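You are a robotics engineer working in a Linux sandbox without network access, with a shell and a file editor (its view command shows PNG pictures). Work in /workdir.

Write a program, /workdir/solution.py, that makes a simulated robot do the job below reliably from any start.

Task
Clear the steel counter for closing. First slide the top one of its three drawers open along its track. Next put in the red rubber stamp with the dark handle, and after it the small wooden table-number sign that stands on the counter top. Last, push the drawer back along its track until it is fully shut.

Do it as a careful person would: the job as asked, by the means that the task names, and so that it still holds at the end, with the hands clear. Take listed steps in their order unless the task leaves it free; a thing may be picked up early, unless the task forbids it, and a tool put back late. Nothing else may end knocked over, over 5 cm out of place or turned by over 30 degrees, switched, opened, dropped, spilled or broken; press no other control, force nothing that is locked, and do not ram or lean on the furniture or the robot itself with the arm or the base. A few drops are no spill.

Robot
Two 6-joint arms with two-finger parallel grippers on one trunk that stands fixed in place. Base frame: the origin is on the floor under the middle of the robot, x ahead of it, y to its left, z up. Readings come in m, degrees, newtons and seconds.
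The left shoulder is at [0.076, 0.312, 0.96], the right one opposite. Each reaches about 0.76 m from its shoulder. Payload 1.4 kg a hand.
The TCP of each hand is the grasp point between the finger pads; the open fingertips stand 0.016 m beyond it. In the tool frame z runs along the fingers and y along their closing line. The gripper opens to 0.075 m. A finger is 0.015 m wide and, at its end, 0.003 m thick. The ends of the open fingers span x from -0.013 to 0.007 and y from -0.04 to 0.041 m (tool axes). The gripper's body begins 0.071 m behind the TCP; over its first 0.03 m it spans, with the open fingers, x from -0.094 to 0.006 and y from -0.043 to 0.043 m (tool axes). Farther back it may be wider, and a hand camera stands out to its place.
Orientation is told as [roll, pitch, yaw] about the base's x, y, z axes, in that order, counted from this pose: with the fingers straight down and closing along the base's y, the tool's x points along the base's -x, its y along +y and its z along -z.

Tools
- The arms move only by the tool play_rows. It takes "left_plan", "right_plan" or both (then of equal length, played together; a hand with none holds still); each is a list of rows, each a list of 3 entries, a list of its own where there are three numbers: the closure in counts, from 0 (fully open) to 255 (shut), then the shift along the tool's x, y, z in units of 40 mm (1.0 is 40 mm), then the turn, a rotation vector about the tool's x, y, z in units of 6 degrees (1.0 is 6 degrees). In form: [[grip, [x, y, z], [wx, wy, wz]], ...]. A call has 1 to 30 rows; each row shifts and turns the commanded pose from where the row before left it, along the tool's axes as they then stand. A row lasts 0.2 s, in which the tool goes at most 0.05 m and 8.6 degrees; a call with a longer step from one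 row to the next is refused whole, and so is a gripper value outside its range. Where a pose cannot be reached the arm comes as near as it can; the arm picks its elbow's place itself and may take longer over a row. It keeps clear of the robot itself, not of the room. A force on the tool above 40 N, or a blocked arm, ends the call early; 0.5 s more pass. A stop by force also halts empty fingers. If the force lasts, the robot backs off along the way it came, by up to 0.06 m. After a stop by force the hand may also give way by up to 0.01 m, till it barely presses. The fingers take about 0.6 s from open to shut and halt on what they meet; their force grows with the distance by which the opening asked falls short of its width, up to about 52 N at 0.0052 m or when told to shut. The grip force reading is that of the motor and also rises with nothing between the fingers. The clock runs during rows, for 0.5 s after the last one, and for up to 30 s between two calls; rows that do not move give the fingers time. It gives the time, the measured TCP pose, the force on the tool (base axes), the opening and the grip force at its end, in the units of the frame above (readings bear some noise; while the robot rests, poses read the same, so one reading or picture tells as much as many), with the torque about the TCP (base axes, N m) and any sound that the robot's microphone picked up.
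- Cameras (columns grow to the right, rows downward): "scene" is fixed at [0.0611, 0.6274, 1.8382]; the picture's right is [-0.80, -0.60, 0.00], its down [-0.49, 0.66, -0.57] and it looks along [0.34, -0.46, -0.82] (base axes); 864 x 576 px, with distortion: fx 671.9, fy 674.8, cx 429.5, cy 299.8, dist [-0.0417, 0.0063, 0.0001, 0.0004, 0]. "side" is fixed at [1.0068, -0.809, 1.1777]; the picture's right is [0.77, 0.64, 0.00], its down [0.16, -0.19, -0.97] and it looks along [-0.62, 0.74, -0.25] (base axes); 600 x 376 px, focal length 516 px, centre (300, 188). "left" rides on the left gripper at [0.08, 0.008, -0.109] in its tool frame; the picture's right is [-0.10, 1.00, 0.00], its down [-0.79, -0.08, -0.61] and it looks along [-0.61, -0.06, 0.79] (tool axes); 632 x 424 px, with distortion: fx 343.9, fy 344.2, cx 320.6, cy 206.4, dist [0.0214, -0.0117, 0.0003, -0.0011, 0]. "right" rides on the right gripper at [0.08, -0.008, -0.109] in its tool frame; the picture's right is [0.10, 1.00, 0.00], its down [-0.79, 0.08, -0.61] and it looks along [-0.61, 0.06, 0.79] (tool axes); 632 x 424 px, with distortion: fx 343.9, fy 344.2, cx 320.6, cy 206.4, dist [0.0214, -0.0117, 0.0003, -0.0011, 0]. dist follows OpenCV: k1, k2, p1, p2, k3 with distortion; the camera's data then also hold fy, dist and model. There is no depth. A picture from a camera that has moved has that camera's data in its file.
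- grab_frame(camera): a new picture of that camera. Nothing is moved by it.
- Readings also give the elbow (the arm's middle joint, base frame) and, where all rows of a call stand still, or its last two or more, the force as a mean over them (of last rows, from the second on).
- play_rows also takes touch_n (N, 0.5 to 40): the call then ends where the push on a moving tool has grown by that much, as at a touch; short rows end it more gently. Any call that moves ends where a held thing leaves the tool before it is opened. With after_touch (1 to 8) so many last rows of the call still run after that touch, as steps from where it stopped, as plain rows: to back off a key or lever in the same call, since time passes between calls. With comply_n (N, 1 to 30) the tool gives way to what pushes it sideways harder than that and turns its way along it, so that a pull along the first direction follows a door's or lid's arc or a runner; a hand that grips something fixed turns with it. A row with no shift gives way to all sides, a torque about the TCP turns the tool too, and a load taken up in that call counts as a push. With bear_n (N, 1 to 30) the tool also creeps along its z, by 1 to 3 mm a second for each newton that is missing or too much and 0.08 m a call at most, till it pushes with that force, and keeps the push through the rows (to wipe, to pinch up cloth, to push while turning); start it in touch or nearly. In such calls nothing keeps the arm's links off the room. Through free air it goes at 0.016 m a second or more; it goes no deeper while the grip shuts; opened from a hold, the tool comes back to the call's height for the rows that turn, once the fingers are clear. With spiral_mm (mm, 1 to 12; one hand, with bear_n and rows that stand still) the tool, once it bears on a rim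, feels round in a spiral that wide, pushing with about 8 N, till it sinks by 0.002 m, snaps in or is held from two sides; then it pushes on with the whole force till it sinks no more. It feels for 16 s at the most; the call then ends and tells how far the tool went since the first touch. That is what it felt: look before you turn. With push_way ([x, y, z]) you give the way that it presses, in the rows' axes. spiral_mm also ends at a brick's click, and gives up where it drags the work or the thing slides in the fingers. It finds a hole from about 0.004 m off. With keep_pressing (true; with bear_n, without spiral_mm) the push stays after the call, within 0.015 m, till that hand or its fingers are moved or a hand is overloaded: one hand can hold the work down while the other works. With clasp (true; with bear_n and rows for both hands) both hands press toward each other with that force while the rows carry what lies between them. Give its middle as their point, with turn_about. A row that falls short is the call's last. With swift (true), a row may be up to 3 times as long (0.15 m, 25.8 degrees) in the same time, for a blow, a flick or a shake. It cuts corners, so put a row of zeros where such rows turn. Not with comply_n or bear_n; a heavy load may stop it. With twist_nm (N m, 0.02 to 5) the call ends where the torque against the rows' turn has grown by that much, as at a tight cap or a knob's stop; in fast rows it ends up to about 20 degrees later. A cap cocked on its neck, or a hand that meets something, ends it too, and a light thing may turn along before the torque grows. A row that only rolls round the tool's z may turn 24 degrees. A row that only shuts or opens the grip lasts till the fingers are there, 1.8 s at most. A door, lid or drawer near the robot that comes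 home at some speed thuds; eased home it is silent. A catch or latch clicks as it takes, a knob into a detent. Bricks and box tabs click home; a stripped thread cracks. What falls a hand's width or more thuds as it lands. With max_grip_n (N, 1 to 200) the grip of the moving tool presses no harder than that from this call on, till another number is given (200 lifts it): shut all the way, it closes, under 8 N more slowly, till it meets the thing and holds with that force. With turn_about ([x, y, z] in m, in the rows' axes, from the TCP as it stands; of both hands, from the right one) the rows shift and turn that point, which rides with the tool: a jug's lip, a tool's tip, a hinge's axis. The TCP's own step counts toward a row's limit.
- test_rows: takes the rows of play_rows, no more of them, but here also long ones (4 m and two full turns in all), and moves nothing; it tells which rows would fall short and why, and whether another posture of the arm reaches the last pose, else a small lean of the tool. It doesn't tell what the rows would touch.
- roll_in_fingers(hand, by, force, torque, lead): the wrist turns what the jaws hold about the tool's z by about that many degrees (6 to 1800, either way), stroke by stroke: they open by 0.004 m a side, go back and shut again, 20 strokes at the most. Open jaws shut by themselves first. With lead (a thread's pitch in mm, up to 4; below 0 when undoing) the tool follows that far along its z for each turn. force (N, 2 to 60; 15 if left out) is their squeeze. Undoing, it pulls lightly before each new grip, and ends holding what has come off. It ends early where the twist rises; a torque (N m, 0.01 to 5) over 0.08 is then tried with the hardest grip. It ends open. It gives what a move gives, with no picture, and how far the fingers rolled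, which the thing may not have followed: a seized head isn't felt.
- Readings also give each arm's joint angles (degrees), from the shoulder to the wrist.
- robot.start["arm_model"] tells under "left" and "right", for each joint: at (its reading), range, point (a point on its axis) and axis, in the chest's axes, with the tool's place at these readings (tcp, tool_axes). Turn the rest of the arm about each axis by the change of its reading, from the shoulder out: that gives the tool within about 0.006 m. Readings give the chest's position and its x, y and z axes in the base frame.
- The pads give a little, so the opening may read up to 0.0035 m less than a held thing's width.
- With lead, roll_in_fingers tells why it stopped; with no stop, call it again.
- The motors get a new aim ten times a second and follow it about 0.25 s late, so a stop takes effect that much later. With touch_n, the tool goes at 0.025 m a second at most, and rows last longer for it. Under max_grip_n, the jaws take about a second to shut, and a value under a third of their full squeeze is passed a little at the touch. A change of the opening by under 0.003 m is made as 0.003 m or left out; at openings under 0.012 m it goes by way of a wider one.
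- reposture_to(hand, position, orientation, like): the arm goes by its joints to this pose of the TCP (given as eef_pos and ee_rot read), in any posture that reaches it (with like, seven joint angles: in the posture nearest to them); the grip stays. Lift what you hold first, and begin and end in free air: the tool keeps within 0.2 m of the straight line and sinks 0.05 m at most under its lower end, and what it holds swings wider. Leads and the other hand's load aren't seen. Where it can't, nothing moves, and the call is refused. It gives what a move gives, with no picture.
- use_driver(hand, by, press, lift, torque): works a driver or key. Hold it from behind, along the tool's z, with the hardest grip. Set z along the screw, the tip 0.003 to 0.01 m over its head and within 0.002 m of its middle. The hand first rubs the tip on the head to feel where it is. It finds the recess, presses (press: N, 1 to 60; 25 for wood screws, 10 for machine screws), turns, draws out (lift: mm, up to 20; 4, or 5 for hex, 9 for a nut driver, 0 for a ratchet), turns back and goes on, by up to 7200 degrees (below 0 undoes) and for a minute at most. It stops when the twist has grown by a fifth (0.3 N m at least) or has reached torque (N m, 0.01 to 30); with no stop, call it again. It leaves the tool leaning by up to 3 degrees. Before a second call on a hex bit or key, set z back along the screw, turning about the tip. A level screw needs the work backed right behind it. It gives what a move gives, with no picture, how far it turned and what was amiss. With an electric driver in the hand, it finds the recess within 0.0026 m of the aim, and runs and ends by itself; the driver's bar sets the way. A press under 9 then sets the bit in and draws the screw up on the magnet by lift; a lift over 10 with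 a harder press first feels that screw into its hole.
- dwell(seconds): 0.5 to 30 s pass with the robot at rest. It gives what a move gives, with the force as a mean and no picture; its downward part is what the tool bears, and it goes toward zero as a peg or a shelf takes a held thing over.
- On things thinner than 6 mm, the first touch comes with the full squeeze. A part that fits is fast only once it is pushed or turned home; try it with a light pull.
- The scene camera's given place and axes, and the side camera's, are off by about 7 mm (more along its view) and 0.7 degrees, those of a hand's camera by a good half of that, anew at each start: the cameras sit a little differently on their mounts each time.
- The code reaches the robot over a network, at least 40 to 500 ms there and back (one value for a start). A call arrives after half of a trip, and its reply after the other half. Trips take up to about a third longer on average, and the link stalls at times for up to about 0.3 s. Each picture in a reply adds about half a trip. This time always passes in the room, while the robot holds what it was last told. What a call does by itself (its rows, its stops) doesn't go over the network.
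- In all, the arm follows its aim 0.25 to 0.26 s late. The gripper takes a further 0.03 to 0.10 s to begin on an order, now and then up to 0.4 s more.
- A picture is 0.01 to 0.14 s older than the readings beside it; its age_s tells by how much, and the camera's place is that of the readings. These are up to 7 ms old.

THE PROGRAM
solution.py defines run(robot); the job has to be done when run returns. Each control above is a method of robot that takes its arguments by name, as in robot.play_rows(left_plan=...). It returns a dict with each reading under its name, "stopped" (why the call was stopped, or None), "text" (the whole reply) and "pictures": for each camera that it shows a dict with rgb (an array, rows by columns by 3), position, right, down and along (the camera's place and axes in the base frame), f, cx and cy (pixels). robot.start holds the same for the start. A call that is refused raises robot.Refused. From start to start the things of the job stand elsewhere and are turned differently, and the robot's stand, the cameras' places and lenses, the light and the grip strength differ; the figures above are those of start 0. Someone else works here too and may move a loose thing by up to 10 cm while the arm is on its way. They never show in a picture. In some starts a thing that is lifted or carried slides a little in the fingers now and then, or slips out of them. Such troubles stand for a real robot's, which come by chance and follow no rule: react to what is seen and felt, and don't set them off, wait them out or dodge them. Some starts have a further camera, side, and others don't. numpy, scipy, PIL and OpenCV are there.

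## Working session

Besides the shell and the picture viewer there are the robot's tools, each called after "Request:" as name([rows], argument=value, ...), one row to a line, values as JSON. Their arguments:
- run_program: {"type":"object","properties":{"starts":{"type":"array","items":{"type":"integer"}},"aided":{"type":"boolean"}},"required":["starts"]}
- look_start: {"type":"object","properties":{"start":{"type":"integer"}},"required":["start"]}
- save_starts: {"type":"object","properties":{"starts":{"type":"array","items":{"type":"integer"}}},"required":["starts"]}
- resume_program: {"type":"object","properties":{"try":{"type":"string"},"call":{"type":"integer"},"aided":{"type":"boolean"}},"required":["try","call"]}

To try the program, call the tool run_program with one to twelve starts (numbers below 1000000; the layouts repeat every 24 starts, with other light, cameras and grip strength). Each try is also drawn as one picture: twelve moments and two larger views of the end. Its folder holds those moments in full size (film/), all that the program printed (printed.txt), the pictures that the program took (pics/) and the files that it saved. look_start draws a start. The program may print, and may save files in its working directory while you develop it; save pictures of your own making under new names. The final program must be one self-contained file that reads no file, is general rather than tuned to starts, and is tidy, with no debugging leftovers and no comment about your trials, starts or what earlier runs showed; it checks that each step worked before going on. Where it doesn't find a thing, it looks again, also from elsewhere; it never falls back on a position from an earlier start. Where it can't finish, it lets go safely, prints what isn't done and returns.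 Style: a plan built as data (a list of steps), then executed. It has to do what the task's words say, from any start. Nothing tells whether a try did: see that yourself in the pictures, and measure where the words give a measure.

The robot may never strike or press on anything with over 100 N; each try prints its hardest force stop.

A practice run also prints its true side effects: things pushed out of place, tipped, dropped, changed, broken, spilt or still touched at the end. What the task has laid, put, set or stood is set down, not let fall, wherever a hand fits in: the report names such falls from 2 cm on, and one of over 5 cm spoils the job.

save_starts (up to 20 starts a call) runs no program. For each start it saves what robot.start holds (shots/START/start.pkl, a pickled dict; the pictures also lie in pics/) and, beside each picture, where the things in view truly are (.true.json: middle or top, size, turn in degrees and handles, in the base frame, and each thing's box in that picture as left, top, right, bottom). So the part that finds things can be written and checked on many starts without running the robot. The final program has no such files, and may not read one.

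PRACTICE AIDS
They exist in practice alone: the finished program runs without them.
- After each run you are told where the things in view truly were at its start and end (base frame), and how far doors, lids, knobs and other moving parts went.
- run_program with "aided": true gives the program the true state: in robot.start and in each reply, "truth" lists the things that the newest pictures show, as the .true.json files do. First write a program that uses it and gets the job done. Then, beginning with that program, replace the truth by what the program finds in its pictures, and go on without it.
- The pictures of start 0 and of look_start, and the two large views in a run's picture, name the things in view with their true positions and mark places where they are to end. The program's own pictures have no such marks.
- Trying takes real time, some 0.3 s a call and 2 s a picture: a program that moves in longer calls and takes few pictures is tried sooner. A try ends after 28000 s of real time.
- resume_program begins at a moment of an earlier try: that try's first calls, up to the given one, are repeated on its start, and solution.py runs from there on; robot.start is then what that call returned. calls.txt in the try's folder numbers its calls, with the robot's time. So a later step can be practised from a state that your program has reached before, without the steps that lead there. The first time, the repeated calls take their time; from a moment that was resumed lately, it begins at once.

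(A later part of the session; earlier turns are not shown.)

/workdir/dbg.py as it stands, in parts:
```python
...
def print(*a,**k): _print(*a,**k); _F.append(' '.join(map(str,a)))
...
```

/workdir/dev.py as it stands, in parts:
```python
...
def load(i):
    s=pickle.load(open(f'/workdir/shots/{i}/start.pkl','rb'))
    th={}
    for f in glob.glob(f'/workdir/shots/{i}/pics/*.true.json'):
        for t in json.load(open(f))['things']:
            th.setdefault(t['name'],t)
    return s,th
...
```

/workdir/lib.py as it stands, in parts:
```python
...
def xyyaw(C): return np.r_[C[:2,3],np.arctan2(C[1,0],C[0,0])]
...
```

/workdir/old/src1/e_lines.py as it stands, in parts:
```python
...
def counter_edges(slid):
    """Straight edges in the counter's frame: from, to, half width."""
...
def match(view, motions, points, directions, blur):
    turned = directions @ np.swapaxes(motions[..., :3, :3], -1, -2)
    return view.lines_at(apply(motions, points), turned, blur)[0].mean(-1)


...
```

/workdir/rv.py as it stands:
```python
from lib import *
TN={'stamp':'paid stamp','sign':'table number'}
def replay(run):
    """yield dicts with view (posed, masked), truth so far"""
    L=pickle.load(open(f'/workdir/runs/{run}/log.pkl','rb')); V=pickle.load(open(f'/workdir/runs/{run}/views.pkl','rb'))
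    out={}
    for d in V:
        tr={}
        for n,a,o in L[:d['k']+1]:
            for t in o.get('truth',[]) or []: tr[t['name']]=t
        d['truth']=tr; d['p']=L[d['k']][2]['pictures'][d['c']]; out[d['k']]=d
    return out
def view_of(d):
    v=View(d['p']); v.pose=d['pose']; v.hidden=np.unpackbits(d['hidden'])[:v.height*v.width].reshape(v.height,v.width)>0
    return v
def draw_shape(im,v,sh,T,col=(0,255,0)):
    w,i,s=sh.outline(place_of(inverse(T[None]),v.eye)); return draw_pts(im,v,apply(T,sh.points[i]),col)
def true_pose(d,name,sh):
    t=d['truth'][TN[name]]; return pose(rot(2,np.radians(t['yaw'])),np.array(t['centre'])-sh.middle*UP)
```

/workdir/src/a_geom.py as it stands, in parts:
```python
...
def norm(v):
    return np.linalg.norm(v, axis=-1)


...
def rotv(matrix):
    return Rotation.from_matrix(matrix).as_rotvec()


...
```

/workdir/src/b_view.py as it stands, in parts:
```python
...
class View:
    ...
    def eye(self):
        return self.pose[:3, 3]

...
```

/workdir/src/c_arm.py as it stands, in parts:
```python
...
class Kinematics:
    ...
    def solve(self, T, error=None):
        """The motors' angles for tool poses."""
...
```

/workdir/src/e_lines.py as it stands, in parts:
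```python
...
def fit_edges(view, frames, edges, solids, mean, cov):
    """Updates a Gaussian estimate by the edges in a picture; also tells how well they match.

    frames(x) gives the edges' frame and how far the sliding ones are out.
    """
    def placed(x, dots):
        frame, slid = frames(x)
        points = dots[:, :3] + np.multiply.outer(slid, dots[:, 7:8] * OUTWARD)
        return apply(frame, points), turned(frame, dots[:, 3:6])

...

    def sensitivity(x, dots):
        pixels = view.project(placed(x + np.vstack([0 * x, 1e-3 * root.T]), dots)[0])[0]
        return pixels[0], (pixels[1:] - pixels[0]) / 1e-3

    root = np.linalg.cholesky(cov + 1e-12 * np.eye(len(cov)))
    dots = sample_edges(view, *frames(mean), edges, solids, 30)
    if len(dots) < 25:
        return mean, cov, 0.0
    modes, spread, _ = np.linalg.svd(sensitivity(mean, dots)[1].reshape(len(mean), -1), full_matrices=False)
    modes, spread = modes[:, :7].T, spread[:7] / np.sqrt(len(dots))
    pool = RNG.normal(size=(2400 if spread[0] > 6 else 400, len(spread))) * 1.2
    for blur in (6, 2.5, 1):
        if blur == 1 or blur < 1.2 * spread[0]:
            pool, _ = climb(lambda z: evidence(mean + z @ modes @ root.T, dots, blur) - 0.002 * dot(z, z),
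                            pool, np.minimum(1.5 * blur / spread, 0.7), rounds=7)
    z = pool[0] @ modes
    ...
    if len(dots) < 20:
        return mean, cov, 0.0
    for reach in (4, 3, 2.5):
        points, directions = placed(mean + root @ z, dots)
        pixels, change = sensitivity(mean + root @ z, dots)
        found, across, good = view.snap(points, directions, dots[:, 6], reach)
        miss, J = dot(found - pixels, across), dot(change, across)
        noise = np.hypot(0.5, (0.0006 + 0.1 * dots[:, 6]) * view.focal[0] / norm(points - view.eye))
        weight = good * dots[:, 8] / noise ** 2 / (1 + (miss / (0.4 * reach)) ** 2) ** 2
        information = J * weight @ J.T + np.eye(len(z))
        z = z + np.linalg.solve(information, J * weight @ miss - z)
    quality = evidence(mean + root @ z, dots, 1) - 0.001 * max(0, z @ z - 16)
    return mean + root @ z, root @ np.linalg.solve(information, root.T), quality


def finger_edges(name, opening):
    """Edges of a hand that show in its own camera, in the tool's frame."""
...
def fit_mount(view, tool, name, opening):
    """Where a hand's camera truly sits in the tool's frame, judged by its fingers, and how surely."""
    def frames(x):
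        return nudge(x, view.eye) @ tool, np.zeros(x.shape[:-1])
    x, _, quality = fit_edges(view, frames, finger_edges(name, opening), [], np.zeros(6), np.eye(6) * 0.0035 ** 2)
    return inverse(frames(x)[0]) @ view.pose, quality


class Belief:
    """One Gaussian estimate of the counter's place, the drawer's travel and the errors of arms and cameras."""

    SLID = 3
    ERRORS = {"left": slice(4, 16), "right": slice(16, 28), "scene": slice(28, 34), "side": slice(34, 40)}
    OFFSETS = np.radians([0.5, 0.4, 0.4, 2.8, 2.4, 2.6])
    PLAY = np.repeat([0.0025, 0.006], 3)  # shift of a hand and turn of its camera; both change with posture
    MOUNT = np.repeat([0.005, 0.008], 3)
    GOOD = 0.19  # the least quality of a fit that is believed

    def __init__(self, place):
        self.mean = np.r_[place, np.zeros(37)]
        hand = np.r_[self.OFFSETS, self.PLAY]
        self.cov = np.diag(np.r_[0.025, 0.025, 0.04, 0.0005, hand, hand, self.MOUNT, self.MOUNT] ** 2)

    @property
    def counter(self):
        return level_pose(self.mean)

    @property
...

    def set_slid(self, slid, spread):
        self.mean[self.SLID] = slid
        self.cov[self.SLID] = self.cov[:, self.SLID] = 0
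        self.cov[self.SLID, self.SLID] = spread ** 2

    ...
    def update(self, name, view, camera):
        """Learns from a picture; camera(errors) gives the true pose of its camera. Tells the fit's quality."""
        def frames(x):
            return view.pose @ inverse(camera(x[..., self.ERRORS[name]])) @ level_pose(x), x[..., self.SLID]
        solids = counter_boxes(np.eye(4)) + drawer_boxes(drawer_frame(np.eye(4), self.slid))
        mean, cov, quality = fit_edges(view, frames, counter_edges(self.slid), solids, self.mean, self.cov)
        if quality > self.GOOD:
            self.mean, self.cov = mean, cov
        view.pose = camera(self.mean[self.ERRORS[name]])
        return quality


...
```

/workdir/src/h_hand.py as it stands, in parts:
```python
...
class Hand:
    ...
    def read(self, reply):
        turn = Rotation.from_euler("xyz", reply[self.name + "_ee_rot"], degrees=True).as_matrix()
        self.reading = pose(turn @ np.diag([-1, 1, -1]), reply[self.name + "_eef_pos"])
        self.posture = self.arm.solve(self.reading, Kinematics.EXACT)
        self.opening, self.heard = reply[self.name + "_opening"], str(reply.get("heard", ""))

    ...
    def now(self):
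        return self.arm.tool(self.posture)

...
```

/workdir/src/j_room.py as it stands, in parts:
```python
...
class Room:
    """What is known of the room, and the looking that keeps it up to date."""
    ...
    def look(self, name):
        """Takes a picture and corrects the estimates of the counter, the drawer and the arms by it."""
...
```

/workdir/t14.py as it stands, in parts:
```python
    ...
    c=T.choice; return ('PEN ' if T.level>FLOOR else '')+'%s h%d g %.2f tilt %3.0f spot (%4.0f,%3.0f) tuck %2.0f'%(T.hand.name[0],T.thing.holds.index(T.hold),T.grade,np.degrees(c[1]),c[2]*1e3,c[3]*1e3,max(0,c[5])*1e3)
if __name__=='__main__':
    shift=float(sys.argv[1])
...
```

View /workdir/view/a.png

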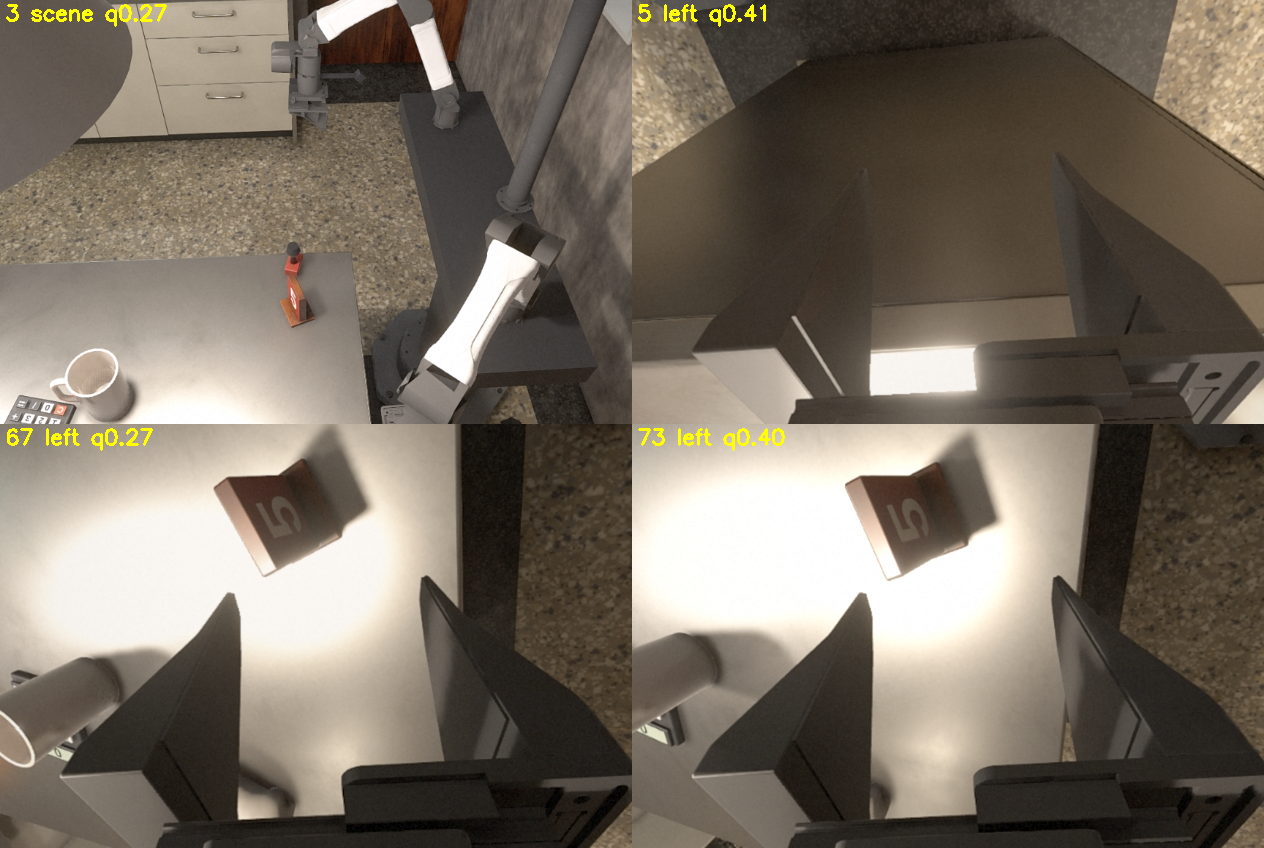

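```bash
cd /workdir && python - <<'EOF'
def sub(f,a,b,n=1):
    s=open(f).read(); assert s.count(a)>=1,(f,a); open(f,'w').write(s.replace(a,b) if n==0 else s.replace(a,b,n))
f='src/e_lines.py'
sub(f,'also tells how well they match.','also tells how well they match, and how many.')
sub(f,'return mean, cov, 0.0','return mean, cov, 0.0, 0.0',0)
sub(f,'''        weight = good * dots[:, 8] / noise ** 2 / (1 + (miss / (0.4 * reach)) ** 2) ** 2
''','''        support = good * dots[:, 8] / (1 + (miss / (0.4 * reach)) ** 2) ** 2
        weight = support / noise ** 2
''')
sub(f,'root @ np.linalg.solve(information, root.T), quality','root @ np.linalg.solve(information, root.T), quality, support.sum() / 3')
sub(f,'x, _, quality = fit_edges(view, frames, finger_edges(name, opening), [], np.zeros(6), np.eye(6) * 0.0035 ** 2)','x, _, quality, _ = fit_edges(view, frames, finger_edges(name, opening), [], np.zeros(6), np.eye(6) * 0.0035 ** 2)')
sub(f,'''        mean, cov, quality = fit_edges(view, frames, counter_edges(self.slid), solids, self.mean, self.cov)
''','''        mean, cov, quality, count = fit_edges(view, frames, counter_edges(self.slid), solids, self.mean, self.cov)
        view.count = count
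        if name in ("left", "right") and count < self.ENOUGH_EDGES and self.doubt(name) > self.CALIBRATED:
            quality = 0.0
''')
sub(f,'''    def set_slid(''','''    def doubt(self, name):
        """The spread of the least known joint offset of an arm."""
        return np.sqrt(np.diag(self.cov)[self.ERRORS[name]][:6].max())

    def set_slid(''')
sub(f,'''    GOOD = 0.19  # the least quality of a fit that is believed
''','''    GOOD = 0.19  # the least quality of a fit that is believed
    CALIBRATED = np.radians(0.8)
    ENOUGH_EDGES = 3.5  # fewer edges than this can't calibrate an arm, for they may be mistaken for others
''')
EOF
cat > t23.py <<'EOF'
from rv import *
class Rep:
    def __init__(s,L): s.start=L[0][2]; s.L=L
    def grab_frame(s,camera): return s.L[s.k][2]
def rerun(run,kmax=999,each=None):
    D=replay(run); L=pickle.load(open(f'/workdir/runs/{run}/log.pkl','rb')); r=Rep(L); R=Room(r); prev=0
    for k,d in D.items():
        if k>kmax: break
        if R.belief is None: R.belief=Belief(xyyaw(d['counter']))
        last=[x for n,a,x in L[:k] if 'time' in x][-1]
        for h in R.hands.values(): h.read(last)
        if abs(d['slid']-prev)>.03: R.belief.set_slid(d['slid']+.003,.005)
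        prev=d['slid']; r.k=k; v=R.look(d['c'])
        if each: each(R,k,d,v)
    return R
if __name__=='__main__':
  for run in sys.argv[1:]:
    o={'left':'','right':''}
    def each(R,k,d,v):
        c=d['c']
        if c in o: h=R.hands[c]; o[c]+=' %d:%.2f/%.1f/%.0f/%.1f'%(k,v.quality,v.count,np.degrees(norm(rotv(h.now[:3,:3]@h.reading[:3,:3].T))),np.degrees(R.belief.doubt(c)))
    rerun(run,100,each); print(run); print(' L',o['left'][:250]); print(' R',o['right'][:170],flush=True)
EOF
export OMP_NUM_THREADS=1; (python t23.py 008_start7 008_start4 008_start5 008_start9 008_start3 > ca.txt & python t23.py 007_start10 007_start11 007_start14 007_start16 007_start12 > cb.txt; wait); cat ca.txt cb.txt
```

```text
008_start7
 L  5:0.00/0.3/0/2.8 67:0.00/0.6/0/2.8 69:0.00/2.1/0/2.8 73:0.00/0.3/0/2.8 75:0.00/2.0/0/2.8 80:0.00/1.3/0/2.8 87:0.00/1.3/0/2.8 89:0.00/1.9/0/2.8 91:0.00/0.0/0/2.8 99:0.00/0.0/0/2.8
 R  6:0.32/4.8/4/0.7 8:0.31/5.4/3/0.6 10:0.30/5.1/3/0.6 14:0.25/4.0/2/0.6 24:0.23/1.9/2/0.6 27:0.45/2.2/3/0.5 30:0.39/1.5/3/0.5 36:0.34/1.8/3/0.5 39:0.30/2.7/3/0.5 42:0.29/2
008_start4
 L  5:0.00/0.7/0/2.8 36:0.00/1.0/0/2.8 39:0.00/2.6/0/2.8 42:0.00/1.7/0/2.8 49:0.00/1.6/0/2.8 52:0.00/2.3/0/2.8 55:0.00/1.9/0/2.8 60:0.00/0.9/0/2.8 62:0.00/2.6/0/2.8 65:0.00/0.4/0/2.8 81:0.00/0.0/0/2.8
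 R  6:0.00/3.3/0/2.8 8:0.35/5.0/2/1.0 10:0.31/3.7/3/0.7 14:0.27/4.1/3/0.6 26:0.23/1.9/2/0.6 29:0.39/1.5/4/0.5 31:0.38/1.6/3/0.5
008_start5
 L  5:0.00/0.4/0/2.8 35:0.00/0.7/0/2.8 38:0.00/2.1/0/2.8 43:0.00/1.1/0/2.8 46:0.00/2.7/0/2.8 51:0.00/2.4/0/2.8 56:0.00/2.4/0/2.8 58:0.00/2.9/0/2.8 61:0.00/0.4/0/2.8 70:0.00/0.0/0/2.8
 R  6:0.31/4.1/4/0.7 8:0.32/4.7/4/0.6 10:0.32/4.5/4/0.6 14:0.26/4.0/4/0.6 25:0.31/2.8/4/0.6 28:0.42/1.2/4/0.5 30:0.38/1.5/4/0.5
008_start9
 L  5:0.00/0.8/0/2.8 34:0.00/2.5/0/2.8 37:0.00/3.4/0/2.8 42:0.00/2.2/0/2.8 47:0.00/2.2/0/2.8 49:0.00/3.2/0/2.8 52:0.00/1.2/0/2.8 62:0.00/0.8/0/2.8 69:0.00/2.4/0/2.8 72:0.00/2.5/0/2.8 75:0.00/1.9/0/2.8 82:0.00/2.4/0/2.8 84:0.00/2.3/0/2.8 87:0.00/0.8/0/2.
 R  6:0.33/4.1/3/0.7 8:0.34/4.3/3/0.6 10:0.34/4.1/3/0.6 14:0.29/4.5/3/0.5 25:0.21/1.2/3/0.5 28:0.47/2.3/3/0.5 30:0.36/2.3/3/0.5
008_start3
 L  5:0.00/0.8/0/2.8 33:0.00/1.2/0/2.8 36:0.00/3.0/0/2.8 39:0.00/2.4/0/2.8 46:0.00/2.4/0/2.8 48:0.35/3.6/2/0.6 51:0.23/0.3/2/0.6 60:0.34/0.5/2/0.6 67:0.37/1.5/3/0.5 70:0.36/2.7/3/0.5 73:0.37/2.1/3/0.5 77:0.35/1.9/3/0.5 79:0.33/2.6/2/0.5 81:0.27/0.8/2/0.
 R  6:0.36/4.0/2/0.7 8:0.32/5.8/1/0.6 10:0.34/5.5/1/0.6 14:0.25/3.6/1/0.6 24:0.19/1.8/1/0.6 27:0.48/2.3/1/0.5 29:0.37/3.3/1/0.5
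007_start10
 L  5:0.00/0.2/0/2.8 34:0.00/1.8/0/2.8 37:0.00/2.1/0/2.8 40:0.00/1.9/0/2.8 47:0.00/2.1/0/2.8 49:0.00/3.1/0/2.8 52:0.00/0.2/0/2.8 60:0.00/0.1/0/2.8 65:0.00/1.7/0/2.8 68:0.00/2.6/0/2.8 71:0.00/1.6/0/2.8 75:0.00/1.7/0/2.8 77:0.00/2.6/0/2.8 81:0.00/0.6/0/2.
 R  6:0.30/5.3/2/0.7 8:0.34/3.7/2/0.6 10:0.33/4.8/2/0.6 14:0.29/3.5/1/0.5 25:0.33/4.0/1/0.5 28:0.33/2.0/2/0.5 30:0.33/1.2/1/0.5 96:0.32/3.2/1/0.4
007_start11
 L  5:0.00/0.0/0/2.8 36:0.00/1.6/0/2.8 39:0.00/2.1/0/2.8 42:0.00/1.4/0/2.8 47:0.00/1.4/0/2.8 49:0.00/2.3/0/2.8 52:0.00/0.9/0/2.8 64:0.00/0.4/0/2.8 69:0.00/1.1/0/2.8 72:0.35/3.7/3/0.7 75:0.33/3.4/3/0.6 79:0.30/3.0/2/0.6 81:0.34/2.8/2/0.6 84:0.34/1.2/1/0.
 R  6:0.37/3.6/6/0.7 8:0.32/4.4/8/0.6 10:0.31/5.0/7/0.6 14:0.26/4.0/7/0.5 25:0.28/1.7/8/0.5 28:0.39/3.0/8/0.5 31:0.36/1.6/7/0.5
007_start14
 L  5:0.00/0.0/0/2.8 63:0.00/1.1/0/2.8 66:0.00/3.2/0/2.8 71:0.00/2.5/0/2.8 77:0.00/2.6/0/2.8 79:0.00/2.4/0/2.8 83:0.00/1.9/0/2.8 97:0.00/1.3/0/2.8
 R  6:0.32/4.5/2/0.7 8:0.31/3.6/2/0.6 10:0.31/4.4/2/0.6 14:0.30/3.4/2/0.5 24:0.29/2.9/3/0.5 27:0.28/1.8/2/0.5 29:0.35/1.6/3/0.5 33:0.27/2.3/2/0.5 36:0.27/1.1/1/0.4 39:0.21/0
007_start16
 L  5:0.00/0.0/0/2.8
 R  6:0.30/6.3/2/0.7 8:0.32/5.8/2/0.6 10:0.29/5.8/2/0.6 14:0.30/3.8/2/0.6 24:0.32/4.3/2/0.6 27:0.33/3.4/2/0.5 29:0.37/2.7/2/0.5 34:0.34/1.9/2/0.5 37:0.26/0.4/2/0.5 42:0.23/0
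007_start12
 L  5:0.00/0.7/0/2.8 35:0.00/2.0/0/2.8 38:0.00/2.1/0/2.8 41:0.00/1.9/0/2.8 45:0.00/2.2/0/2.8 47:0.00/1.9/0/2.8 50:0.00/0.6/0/2.8 63:0.00/0.7/0/2.8 69:0.00/1.3/0/2.8 71:0.00/2.6/0/2.8 74:0.00/1.3/0/2.8 78:0.00/1.4/0/2.8 80:0.00/2.7/0/2.8 83:0.00/1.1/0/2.
 R  6:0.00/3.4/0/2.8 8:0.33/5.2/3/0.8 10:0.35/4.9/4/0.6 14:0.28/4.4/3/0.6 25:0.24/2.2/3/0.6 28:0.41/0.7/5/0.5 30:0.41/1.9/4/0.5
```

```bash
cd /workdir && ls && wc -l src/*.py && cat build.sh && cat src/head.py src/a_geom.py src/b_view.py
```

```text
ba.pkl
ba.py
build.sh
ca.pkl
ca.txt
cb.pkl
cb.txt
cont.pkl
dbg.py
dev.py
ex1.py
ex2.py
ex3.py
f1.py
f2.py
f3.py
geo1.py
geo2.py
j1.py
j2.py
j3.py
j4.py
k1.py
kin.py
lib.py
m2.py
mont.py
mv.py
old
pics
rec.py
runs
rv.py
shots
solution.py
src
start0
summ.py
t1.py
t10.py
t11.py
t12.py
t13.py
t14.py
t15.py
t16.py
t17.py
t18.py
t19.py
t2.py
t20.py
t21.py
t22.py
t23.py
t3.py
t4.py
t5.py
t6.py
t7.py
t8.py
t9.py
tr.py
v1.py
v2.py
v3.py
v4.py
v5.py
v6.py
v7.py
v8.py
v9.py
va.pkl
vb.pkl
view
  167 src/a_geom.py
  151 src/b_view.py
  177 src/c_arm.py
   82 src/d_counter.py
  179 src/e_lines.py
  166 src/f_things.py
   76 src/g_contents.py
  132 src/h_hand.py
   10 src/head.py
  216 src/i_plan.py
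  128 src/j_room.py
  330 src/k_job.py
 1814 total
#!/bin/bash
cd /workdir; cat src/head.py src/?_*.py $1 > solution.py && python -c "import solution" && python -m pyflakes solution.py 2>/dev/null; wc -l solution.py
from dataclasses import dataclass
from itertools import islice

import cv2
import numpy as np
from scipy.sparse.csgraph import dijkstra
from scipy.spatial import ConvexHull
from scipy.spatial.transform import Rotation


# ---------------------------------------------------------------- geometry

UP = np.array([0.0, 0.0, 1.0])
RNG = np.random.default_rng(0)


def norm(v):
    return np.linalg.norm(v, axis=-1)


def dot(a, b):
    return (a * b).sum(-1)


def unit(v):
    v = np.asarray(v, float)
    return v / np.maximum(norm(v), 1e-12)[..., None]


def rotm(rotvec):
    return Rotation.from_rotvec(np.array(rotvec, float)).as_matrix()


def rotv(matrix):
    return Rotation.from_matrix(matrix).as_rotvec()


def rot(axis, angle):
    """Rotations about the x (0), y (1) or z (2) axis."""
    R = np.zeros(np.shape(angle) + (3, 3))
    i, j = (axis + 1) % 3, (axis + 2) % 3
    R[..., axis, axis] = 1
    R[..., i, i] = R[..., j, j] = np.cos(angle)
    R[..., j, i] = np.sin(angle)
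    R[..., i, j] = -R[..., j, i]
    return R


def pose(R=np.eye(3), p=np.zeros(3)):
    """4x4 transforms from rotations and positions; either may be a stack."""
    R, p = np.asarray(R, float), np.asarray(p, float)
    T = np.zeros(np.broadcast_shapes(R.shape[:-2], p.shape[:-1]) + (4, 4))
    T[..., :3, :3], T[..., :3, 3], T[..., 3, 3] = R, p, 1.0
    return T


def level_pose(x, z=0.0):
    """Level poses at a height from rows of [x, y, yaw]."""
    return pose(rot(2, x[..., 2]), x[..., :3] * [1, 1, 0] + np.multiply.outer(z, UP))


def inverse(T):
    Rt = np.swapaxes(T[..., :3, :3], -1, -2)
    return pose(Rt, -(Rt @ T[..., :3, 3:])[..., 0])


def turned(T, directions):
    return np.asarray(directions) @ np.swapaxes(T[..., :3, :3], -1, -2)


def apply(T, points):
    """Points (n, 3) under a transform or under a stack of transforms."""
    return turned(T, points) + T[..., None, :3, 3]


def place_of(T, point):
    return T[..., :3, :3] @ np.asarray(point, float) + T[..., :3, 3]


def shifted(T, shift):
    return pose(T[..., :3, :3], T[..., :3, 3] + shift)


def backed(T, distance):
    return T @ pose(p=[0, 0, -distance])


def nudge(delta, pivot=np.zeros(3)):
    """The rigid motion [shift, rotation vector] about a pivot."""
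    R = rotm(delta[..., 3:6])
    return pose(R, pivot - R @ pivot + delta[..., :3])


def tool_axes(along, closing):
    """Tool axes with the fingers along one direction, closing along another."""
    z = unit(along)
    x = unit(np.cross(closing, z))
    return np.stack([x, np.cross(z, x), np.broadcast_to(z, x.shape)], -1)


def grid(*axes):
    return np.stack(np.meshgrid(*axes, indexing="ij"), -1).reshape(-1, len(axes))


def line_points(a, b, spacing):
    a, b = np.asarray(a, float), np.asarray(b, float)
    n = max(1, round(norm(b - a) / spacing))
    return a + (b - a) * ((np.arange(n) + 0.5) / n)[:, None]


class Box:
    """A solid between two corners in some frame."""

    def __init__(self, low, high, frame=np.eye(4)):
        low, high = np.array(low, float), np.array(high, float)
        self.into, self.half = inverse(frame @ pose(p=(low + high) / 2)), (high - low) / 2
        self.top = apply(frame, grid(*zip(low, high)))[:, 2].max()

    def distance(self, points):
        x, y, z = np.moveaxis(np.abs(apply(self.into, points)) - self.half, -1, 0)
        outside = np.sqrt(np.maximum(x, 0) ** 2 + np.maximum(y, 0) ** 2 + np.maximum(z, 0) ** 2)
        return outside + np.minimum(np.maximum(np.maximum(x, y), z), 0)

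    def entry(self, eyes, points, shrink=0.0):
        """Where rays from eyes (0) through points (1) enter it; infinity where they miss it."""
        start = apply(self.into, np.atleast_2d(eyes))
        ray = apply(self.into, points) - start + 1e-9
        a, b = (shrink - self.half - start) / ray, (self.half - shrink - start) / ray
        enter, leave = np.minimum(a, b).max(-1), np.maximum(a, b).min(-1)
        return np.where((enter < leave) & (enter > 0), enter, np.inf)


def gap_to(solids, centres, radii=0.0):
    """The least distance of a set of spheres from some solids."""
    return np.min([(solid.distance(centres) - radii).min(-1) for solid in solids], 0)


def unscreened(eyes, points, solids, shrink=0.0):
    """Which points can be seen past some solids."""
    free = np.ones(np.shape(points)[:-1], bool)
    for solid in solids:
        free = free & (solid.entry(eyes, points, shrink) > 1)
    return free


def bearing_of(direction):
    return np.arctan2(direction[..., 1], direction[..., 0])


def in_parts(function, rows):
    return np.concatenate([function(rows[k:k + 1500]) for k in range(0, len(rows), 1500)])


def climb(score, seeds, step, rounds=10, keep=16, brood=12, shrink=0.85):
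    """Maximises a score by mutating and crossing the best candidates."""
    pool = np.atleast_2d(seeds)
    value = in_parts(score, pool)
    for k in range(rounds + 1):
        order = np.argsort(-value)[:keep]
        pool, value = pool[order], value[order]
        if k == rounds:
            return pool, value
        a, b, c = pool[RNG.integers(len(pool), size=(3, keep * brood))]
        noise = RNG.normal(size=a.shape) * RNG.random((len(a), 1))
        young = a + (b - c) * RNG.random((len(a), 1)) + noise * step * shrink ** k
        pool, value = np.vstack([pool, young]), np.r_[value, score(young)]


def distinct(rows, values, apart, count):
    """The best rows that differ from each other by a given amount in some column."""
    rows, chosen = rows[np.argsort(-values)], []
    while len(rows) and len(chosen) < count:
        chosen.append(rows[0])
        rows = rows[(np.abs(rows - rows[0]) > apart).any(1)]
    return chosen


# ---------------------------------------------------------------- pictures

def widened(mask, pixels):
    return cv2.dilate(mask.astype(np.uint8), np.ones((2 * pixels + 1, 2 * pixels + 1), np.uint8)) > 0


def slopes(image, blur):
    smooth = cv2.GaussianBlur(image, (0, 0), blur)
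    return np.stack([cv2.Sobel(smooth, -1, *order, scale=1 / 8) for order in ((1, 0), (0, 1))], -1)


class View:
    """A picture with its camera, and the evidence of lines and outlines in it."""

    BINS = 16
    UNSEEN = 0.08  # the line evidence that a hidden point counts for

    def __init__(self, picture):
        rgb = np.asarray(picture["rgb"], np.float32)
        self.height, self.width = rgb.shape[:2]
        self.light = np.log(rgb.mean(2) + 12)
        self.red = np.log((rgb[..., 0] + 12) / (rgb[..., 1] + 12))
        self.blue = np.log((rgb[..., 2] + 12) / (rgb[..., 0] + 12))
        axes = np.stack([picture["right"], picture["down"], picture["along"]], 1)
        self.pose = pose(rotm(rotv(axes)), picture["position"])
        self.focal = np.array([picture["f"], picture.get("fy", picture["f"])], float)
        self.centre = np.array([picture["cx"], picture["cy"]], float) - 0.5
        self.dist = np.asarray(picture.get("dist", np.zeros(5)), float)
        self.hidden = np.zeros((self.height, self.width), bool)
        steep = norm(slopes(self.light, 0.8))
        self.grain = cv2.GaussianBlur(np.clip(steep / 0.012 - 1, -0.5, 0.5), (0, 0), 4)
        self.line_maps, self.slope_maps = {}, {}
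        self.quality, self.things = 0.0, []  # how well the counter matches it, and the things that it shows

    @property
    def eye(self):
        return self.pose[:3, 3]

    def project(self, points):
        """Pixels and depths of points in the base frame."""
        c = (points - self.eye) @ self.pose[:3, :3]
        depth = c[..., 2]
        x, y = (np.clip(c[..., k] / np.maximum(depth, 1e-4), -1.6, 1.6) for k in (0, 1))
        k1, k2, p1, p2, k3 = self.dist
        r = x * x + y * y
        g = 1 + r * (k1 + r * (k2 + r * k3))
        bent = np.stack([x * g + 2 * p1 * x * y + p2 * (r + 2 * x * x),
                         y * g + p1 * (r + 2 * y * y) + 2 * p2 * x * y], -1)
        return bent * self.focal + self.centre, depth

    def rays(self, pixels):
        K = np.array([[self.focal[0], 0, self.centre[0]], [0, self.focal[1], self.centre[1]], [0, 0, 1]])
        flat = cv2.undistortPoints(np.array(pixels, float).reshape(-1, 1, 2), K, self.dist)[:, 0]
        return turned(self.pose, unit(np.c_[flat, np.ones(len(flat))]))

    def on_level(self, pixels, z):
        rays = self.rays(pixels)
        return self.eye + rays * ((z - self.eye[2]) / np.minimum(rays[:, 2], -1e-6))[:, None]

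    def cells(self, pixels):
        """Rows and columns of pixels, and whether they can be seen."""
        col, row = np.rint(pixels[..., 0]).astype(int), np.rint(pixels[..., 1]).astype(int)
        inside = (col >= 2) & (col < self.width - 2) & (row >= 2) & (row < self.height - 2)
        col, row = np.clip(col, 0, self.width - 1), np.clip(row, 0, self.height - 1)
        return row, col, inside & ~self.hidden[row, col]

    def shows(self, points):
        pixels, depth = self.project(points)
        return self.cells(pixels)[2] & (depth > 0.02)

    def hide_hull(self, points, margin):
        """Leaves out what lies behind the convex hull of some points."""
        mask = np.zeros((self.height, self.width), np.uint8)
        pixels, depth = self.project(points)
        if (depth > 0.01).sum() > 2:
            cv2.fillConvexPoly(mask, cv2.convexHull(np.rint(pixels[depth > 0.01]).astype(np.int32)), 1)
        self.hidden |= widened(mask, margin)

    def hide_spheres(self, centres, radii):
        mask = np.zeros((self.height, self.width), np.uint8)
        for pixel, depth, radius in zip(*self.project(centres), radii):
            if depth > radius + 0.05:
                cv2.circle(mask, np.rint(pixel).astype(int).tolist(), int(radius * self.focal[0] / depth) + 4, 1, -1)
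        self.hidden |= mask > 0

    def grain_at(self, points):
        """Below zero where the picture is smooth, above zero where it is speckled."""
        row, col, seen = self.cells(self.project(points)[0])
        return self.grain[row, col] * seen

    def find_lines(self):
        gx, gy = np.moveaxis(slopes(self.light, 0.8), -1, 0)
        busy = cv2.GaussianBlur(np.hypot(gx, gy), (0, 0), 5)
        rows, cols = np.mgrid[-12:13, -12:13]
        maps = []
        for angle in np.arange(self.BINS) * np.pi / self.BINS:
            c, s = float(np.cos(angle)), float(np.sin(angle))
            kernel = np.exp(-((cols * c + rows * s) / 5) ** 2 / 2 - ((rows * c - cols * s) / 0.7) ** 2 / 2)
            excess = np.abs(gy * c - gx * s) - np.abs(gx * c + gy * s)
            excess = np.maximum(cv2.filter2D(excess, -1, kernel / kernel.sum()), 0)
            strength = excess / (excess + 1.5 * busy + 0.012)
            maps.append(np.maximum(strength - 0.7 * cv2.blur(strength, (25, 25)), 0))
        maps = np.stack(maps)
        maps[:, self.hidden] = self.UNSEEN / 2
        return maps

    def line_map(self, blur):
        """For each direction, how much each pixel looks like part of a line."""
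        if blur not in self.line_maps:
            self.line_maps[blur] = self.find_lines() if blur == 0 else np.stack(
                [cv2.GaussianBlur(m, (0, 0), blur) for m in self.line_map(0)]) * (1 + blur * blur / 4) ** 0.5
        return self.line_maps[blur]

    def lines_at(self, points, directions, blur):
        """The evidence of a line at each point."""
        pixels, depth = self.project(points)
        run = self.project(points + 0.002 * directions)[0] - pixels
        bins = np.rint(np.arctan2(run[..., 1], run[..., 0]) * self.BINS / np.pi).astype(int) % self.BINS
        row, col, seen = self.cells(pixels)
        return np.where(seen & (depth > 0.02), self.line_map(blur)[bins, row, col], self.UNSEEN)

    def snap(self, points, directions, halves, reach):
        """The middles of the lines that pass near points: pixels, normals, and which were found."""
        pixels = self.project(points)[0]
        along = unit(self.project(points + 0.002 * directions)[0] - pixels)
        across = along[:, ::-1] * [-1, 1]
        rim = points + halves[:, None] * unit(np.cross(points - self.eye, directions))
        widths = np.abs(dot(self.project(rim)[0] - pixels, across))
        steps, offsets = np.arange(-32, 32.1, 0.5), np.arange(-reach, reach + 0.1, 0.25)
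        smooth = cv2.GaussianBlur(self.light, (0, 0), 0.5)
        line = pixels[:, None] + steps[:, None] * across[:, None]
        profile = np.mean([cv2.remap(smooth, np.float32(line + k * along[:, None]), None, cv2.INTER_LINEAR,
                                     borderMode=cv2.BORDER_REPLICATE) for k in range(-4, 5)], 0)
        slope = np.abs(np.gradient(profile, 0.5, axis=1))
        energy = slope / (slope + np.where(halves > 0.003, 0.02, 0.15)[:, None])
        beyond = np.abs(steps - offsets[:, None]) - widths[:, None, None]
        core, flanks = np.clip((1.2 - beyond) / 1.5, 0, 1), np.clip(1 - np.abs(beyond - 3.2) / 2, 0, 1)
        response = dot(core / core.sum(2, keepdims=True) - flanks / (flanks.sum(2, keepdims=True) + 1e-9),
                       energy[:, None])
        offset = offsets[response.argmax(1)]
        return pixels + offset[:, None] * across, across, (np.abs(offset) < reach) & (response.max(1) > 0.04)

    def slope_map(self, blur):
        """Slopes of redness and of lightness, each squashed to a length below one."""
        blur = max(0.8, 2 ** (round(2 * np.log2(blur)) / 2))
        if blur not in self.slope_maps:
            steps = [slopes(image, blur) * 2.5 * np.hypot(blur, 1) for image in (self.red, self.light)]
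            self.slope_maps[blur] = [s / (norm(s) + soft)[..., None] for s, soft in zip(steps, (0.15, 0.25))]
        return self.slope_maps[blur]
```

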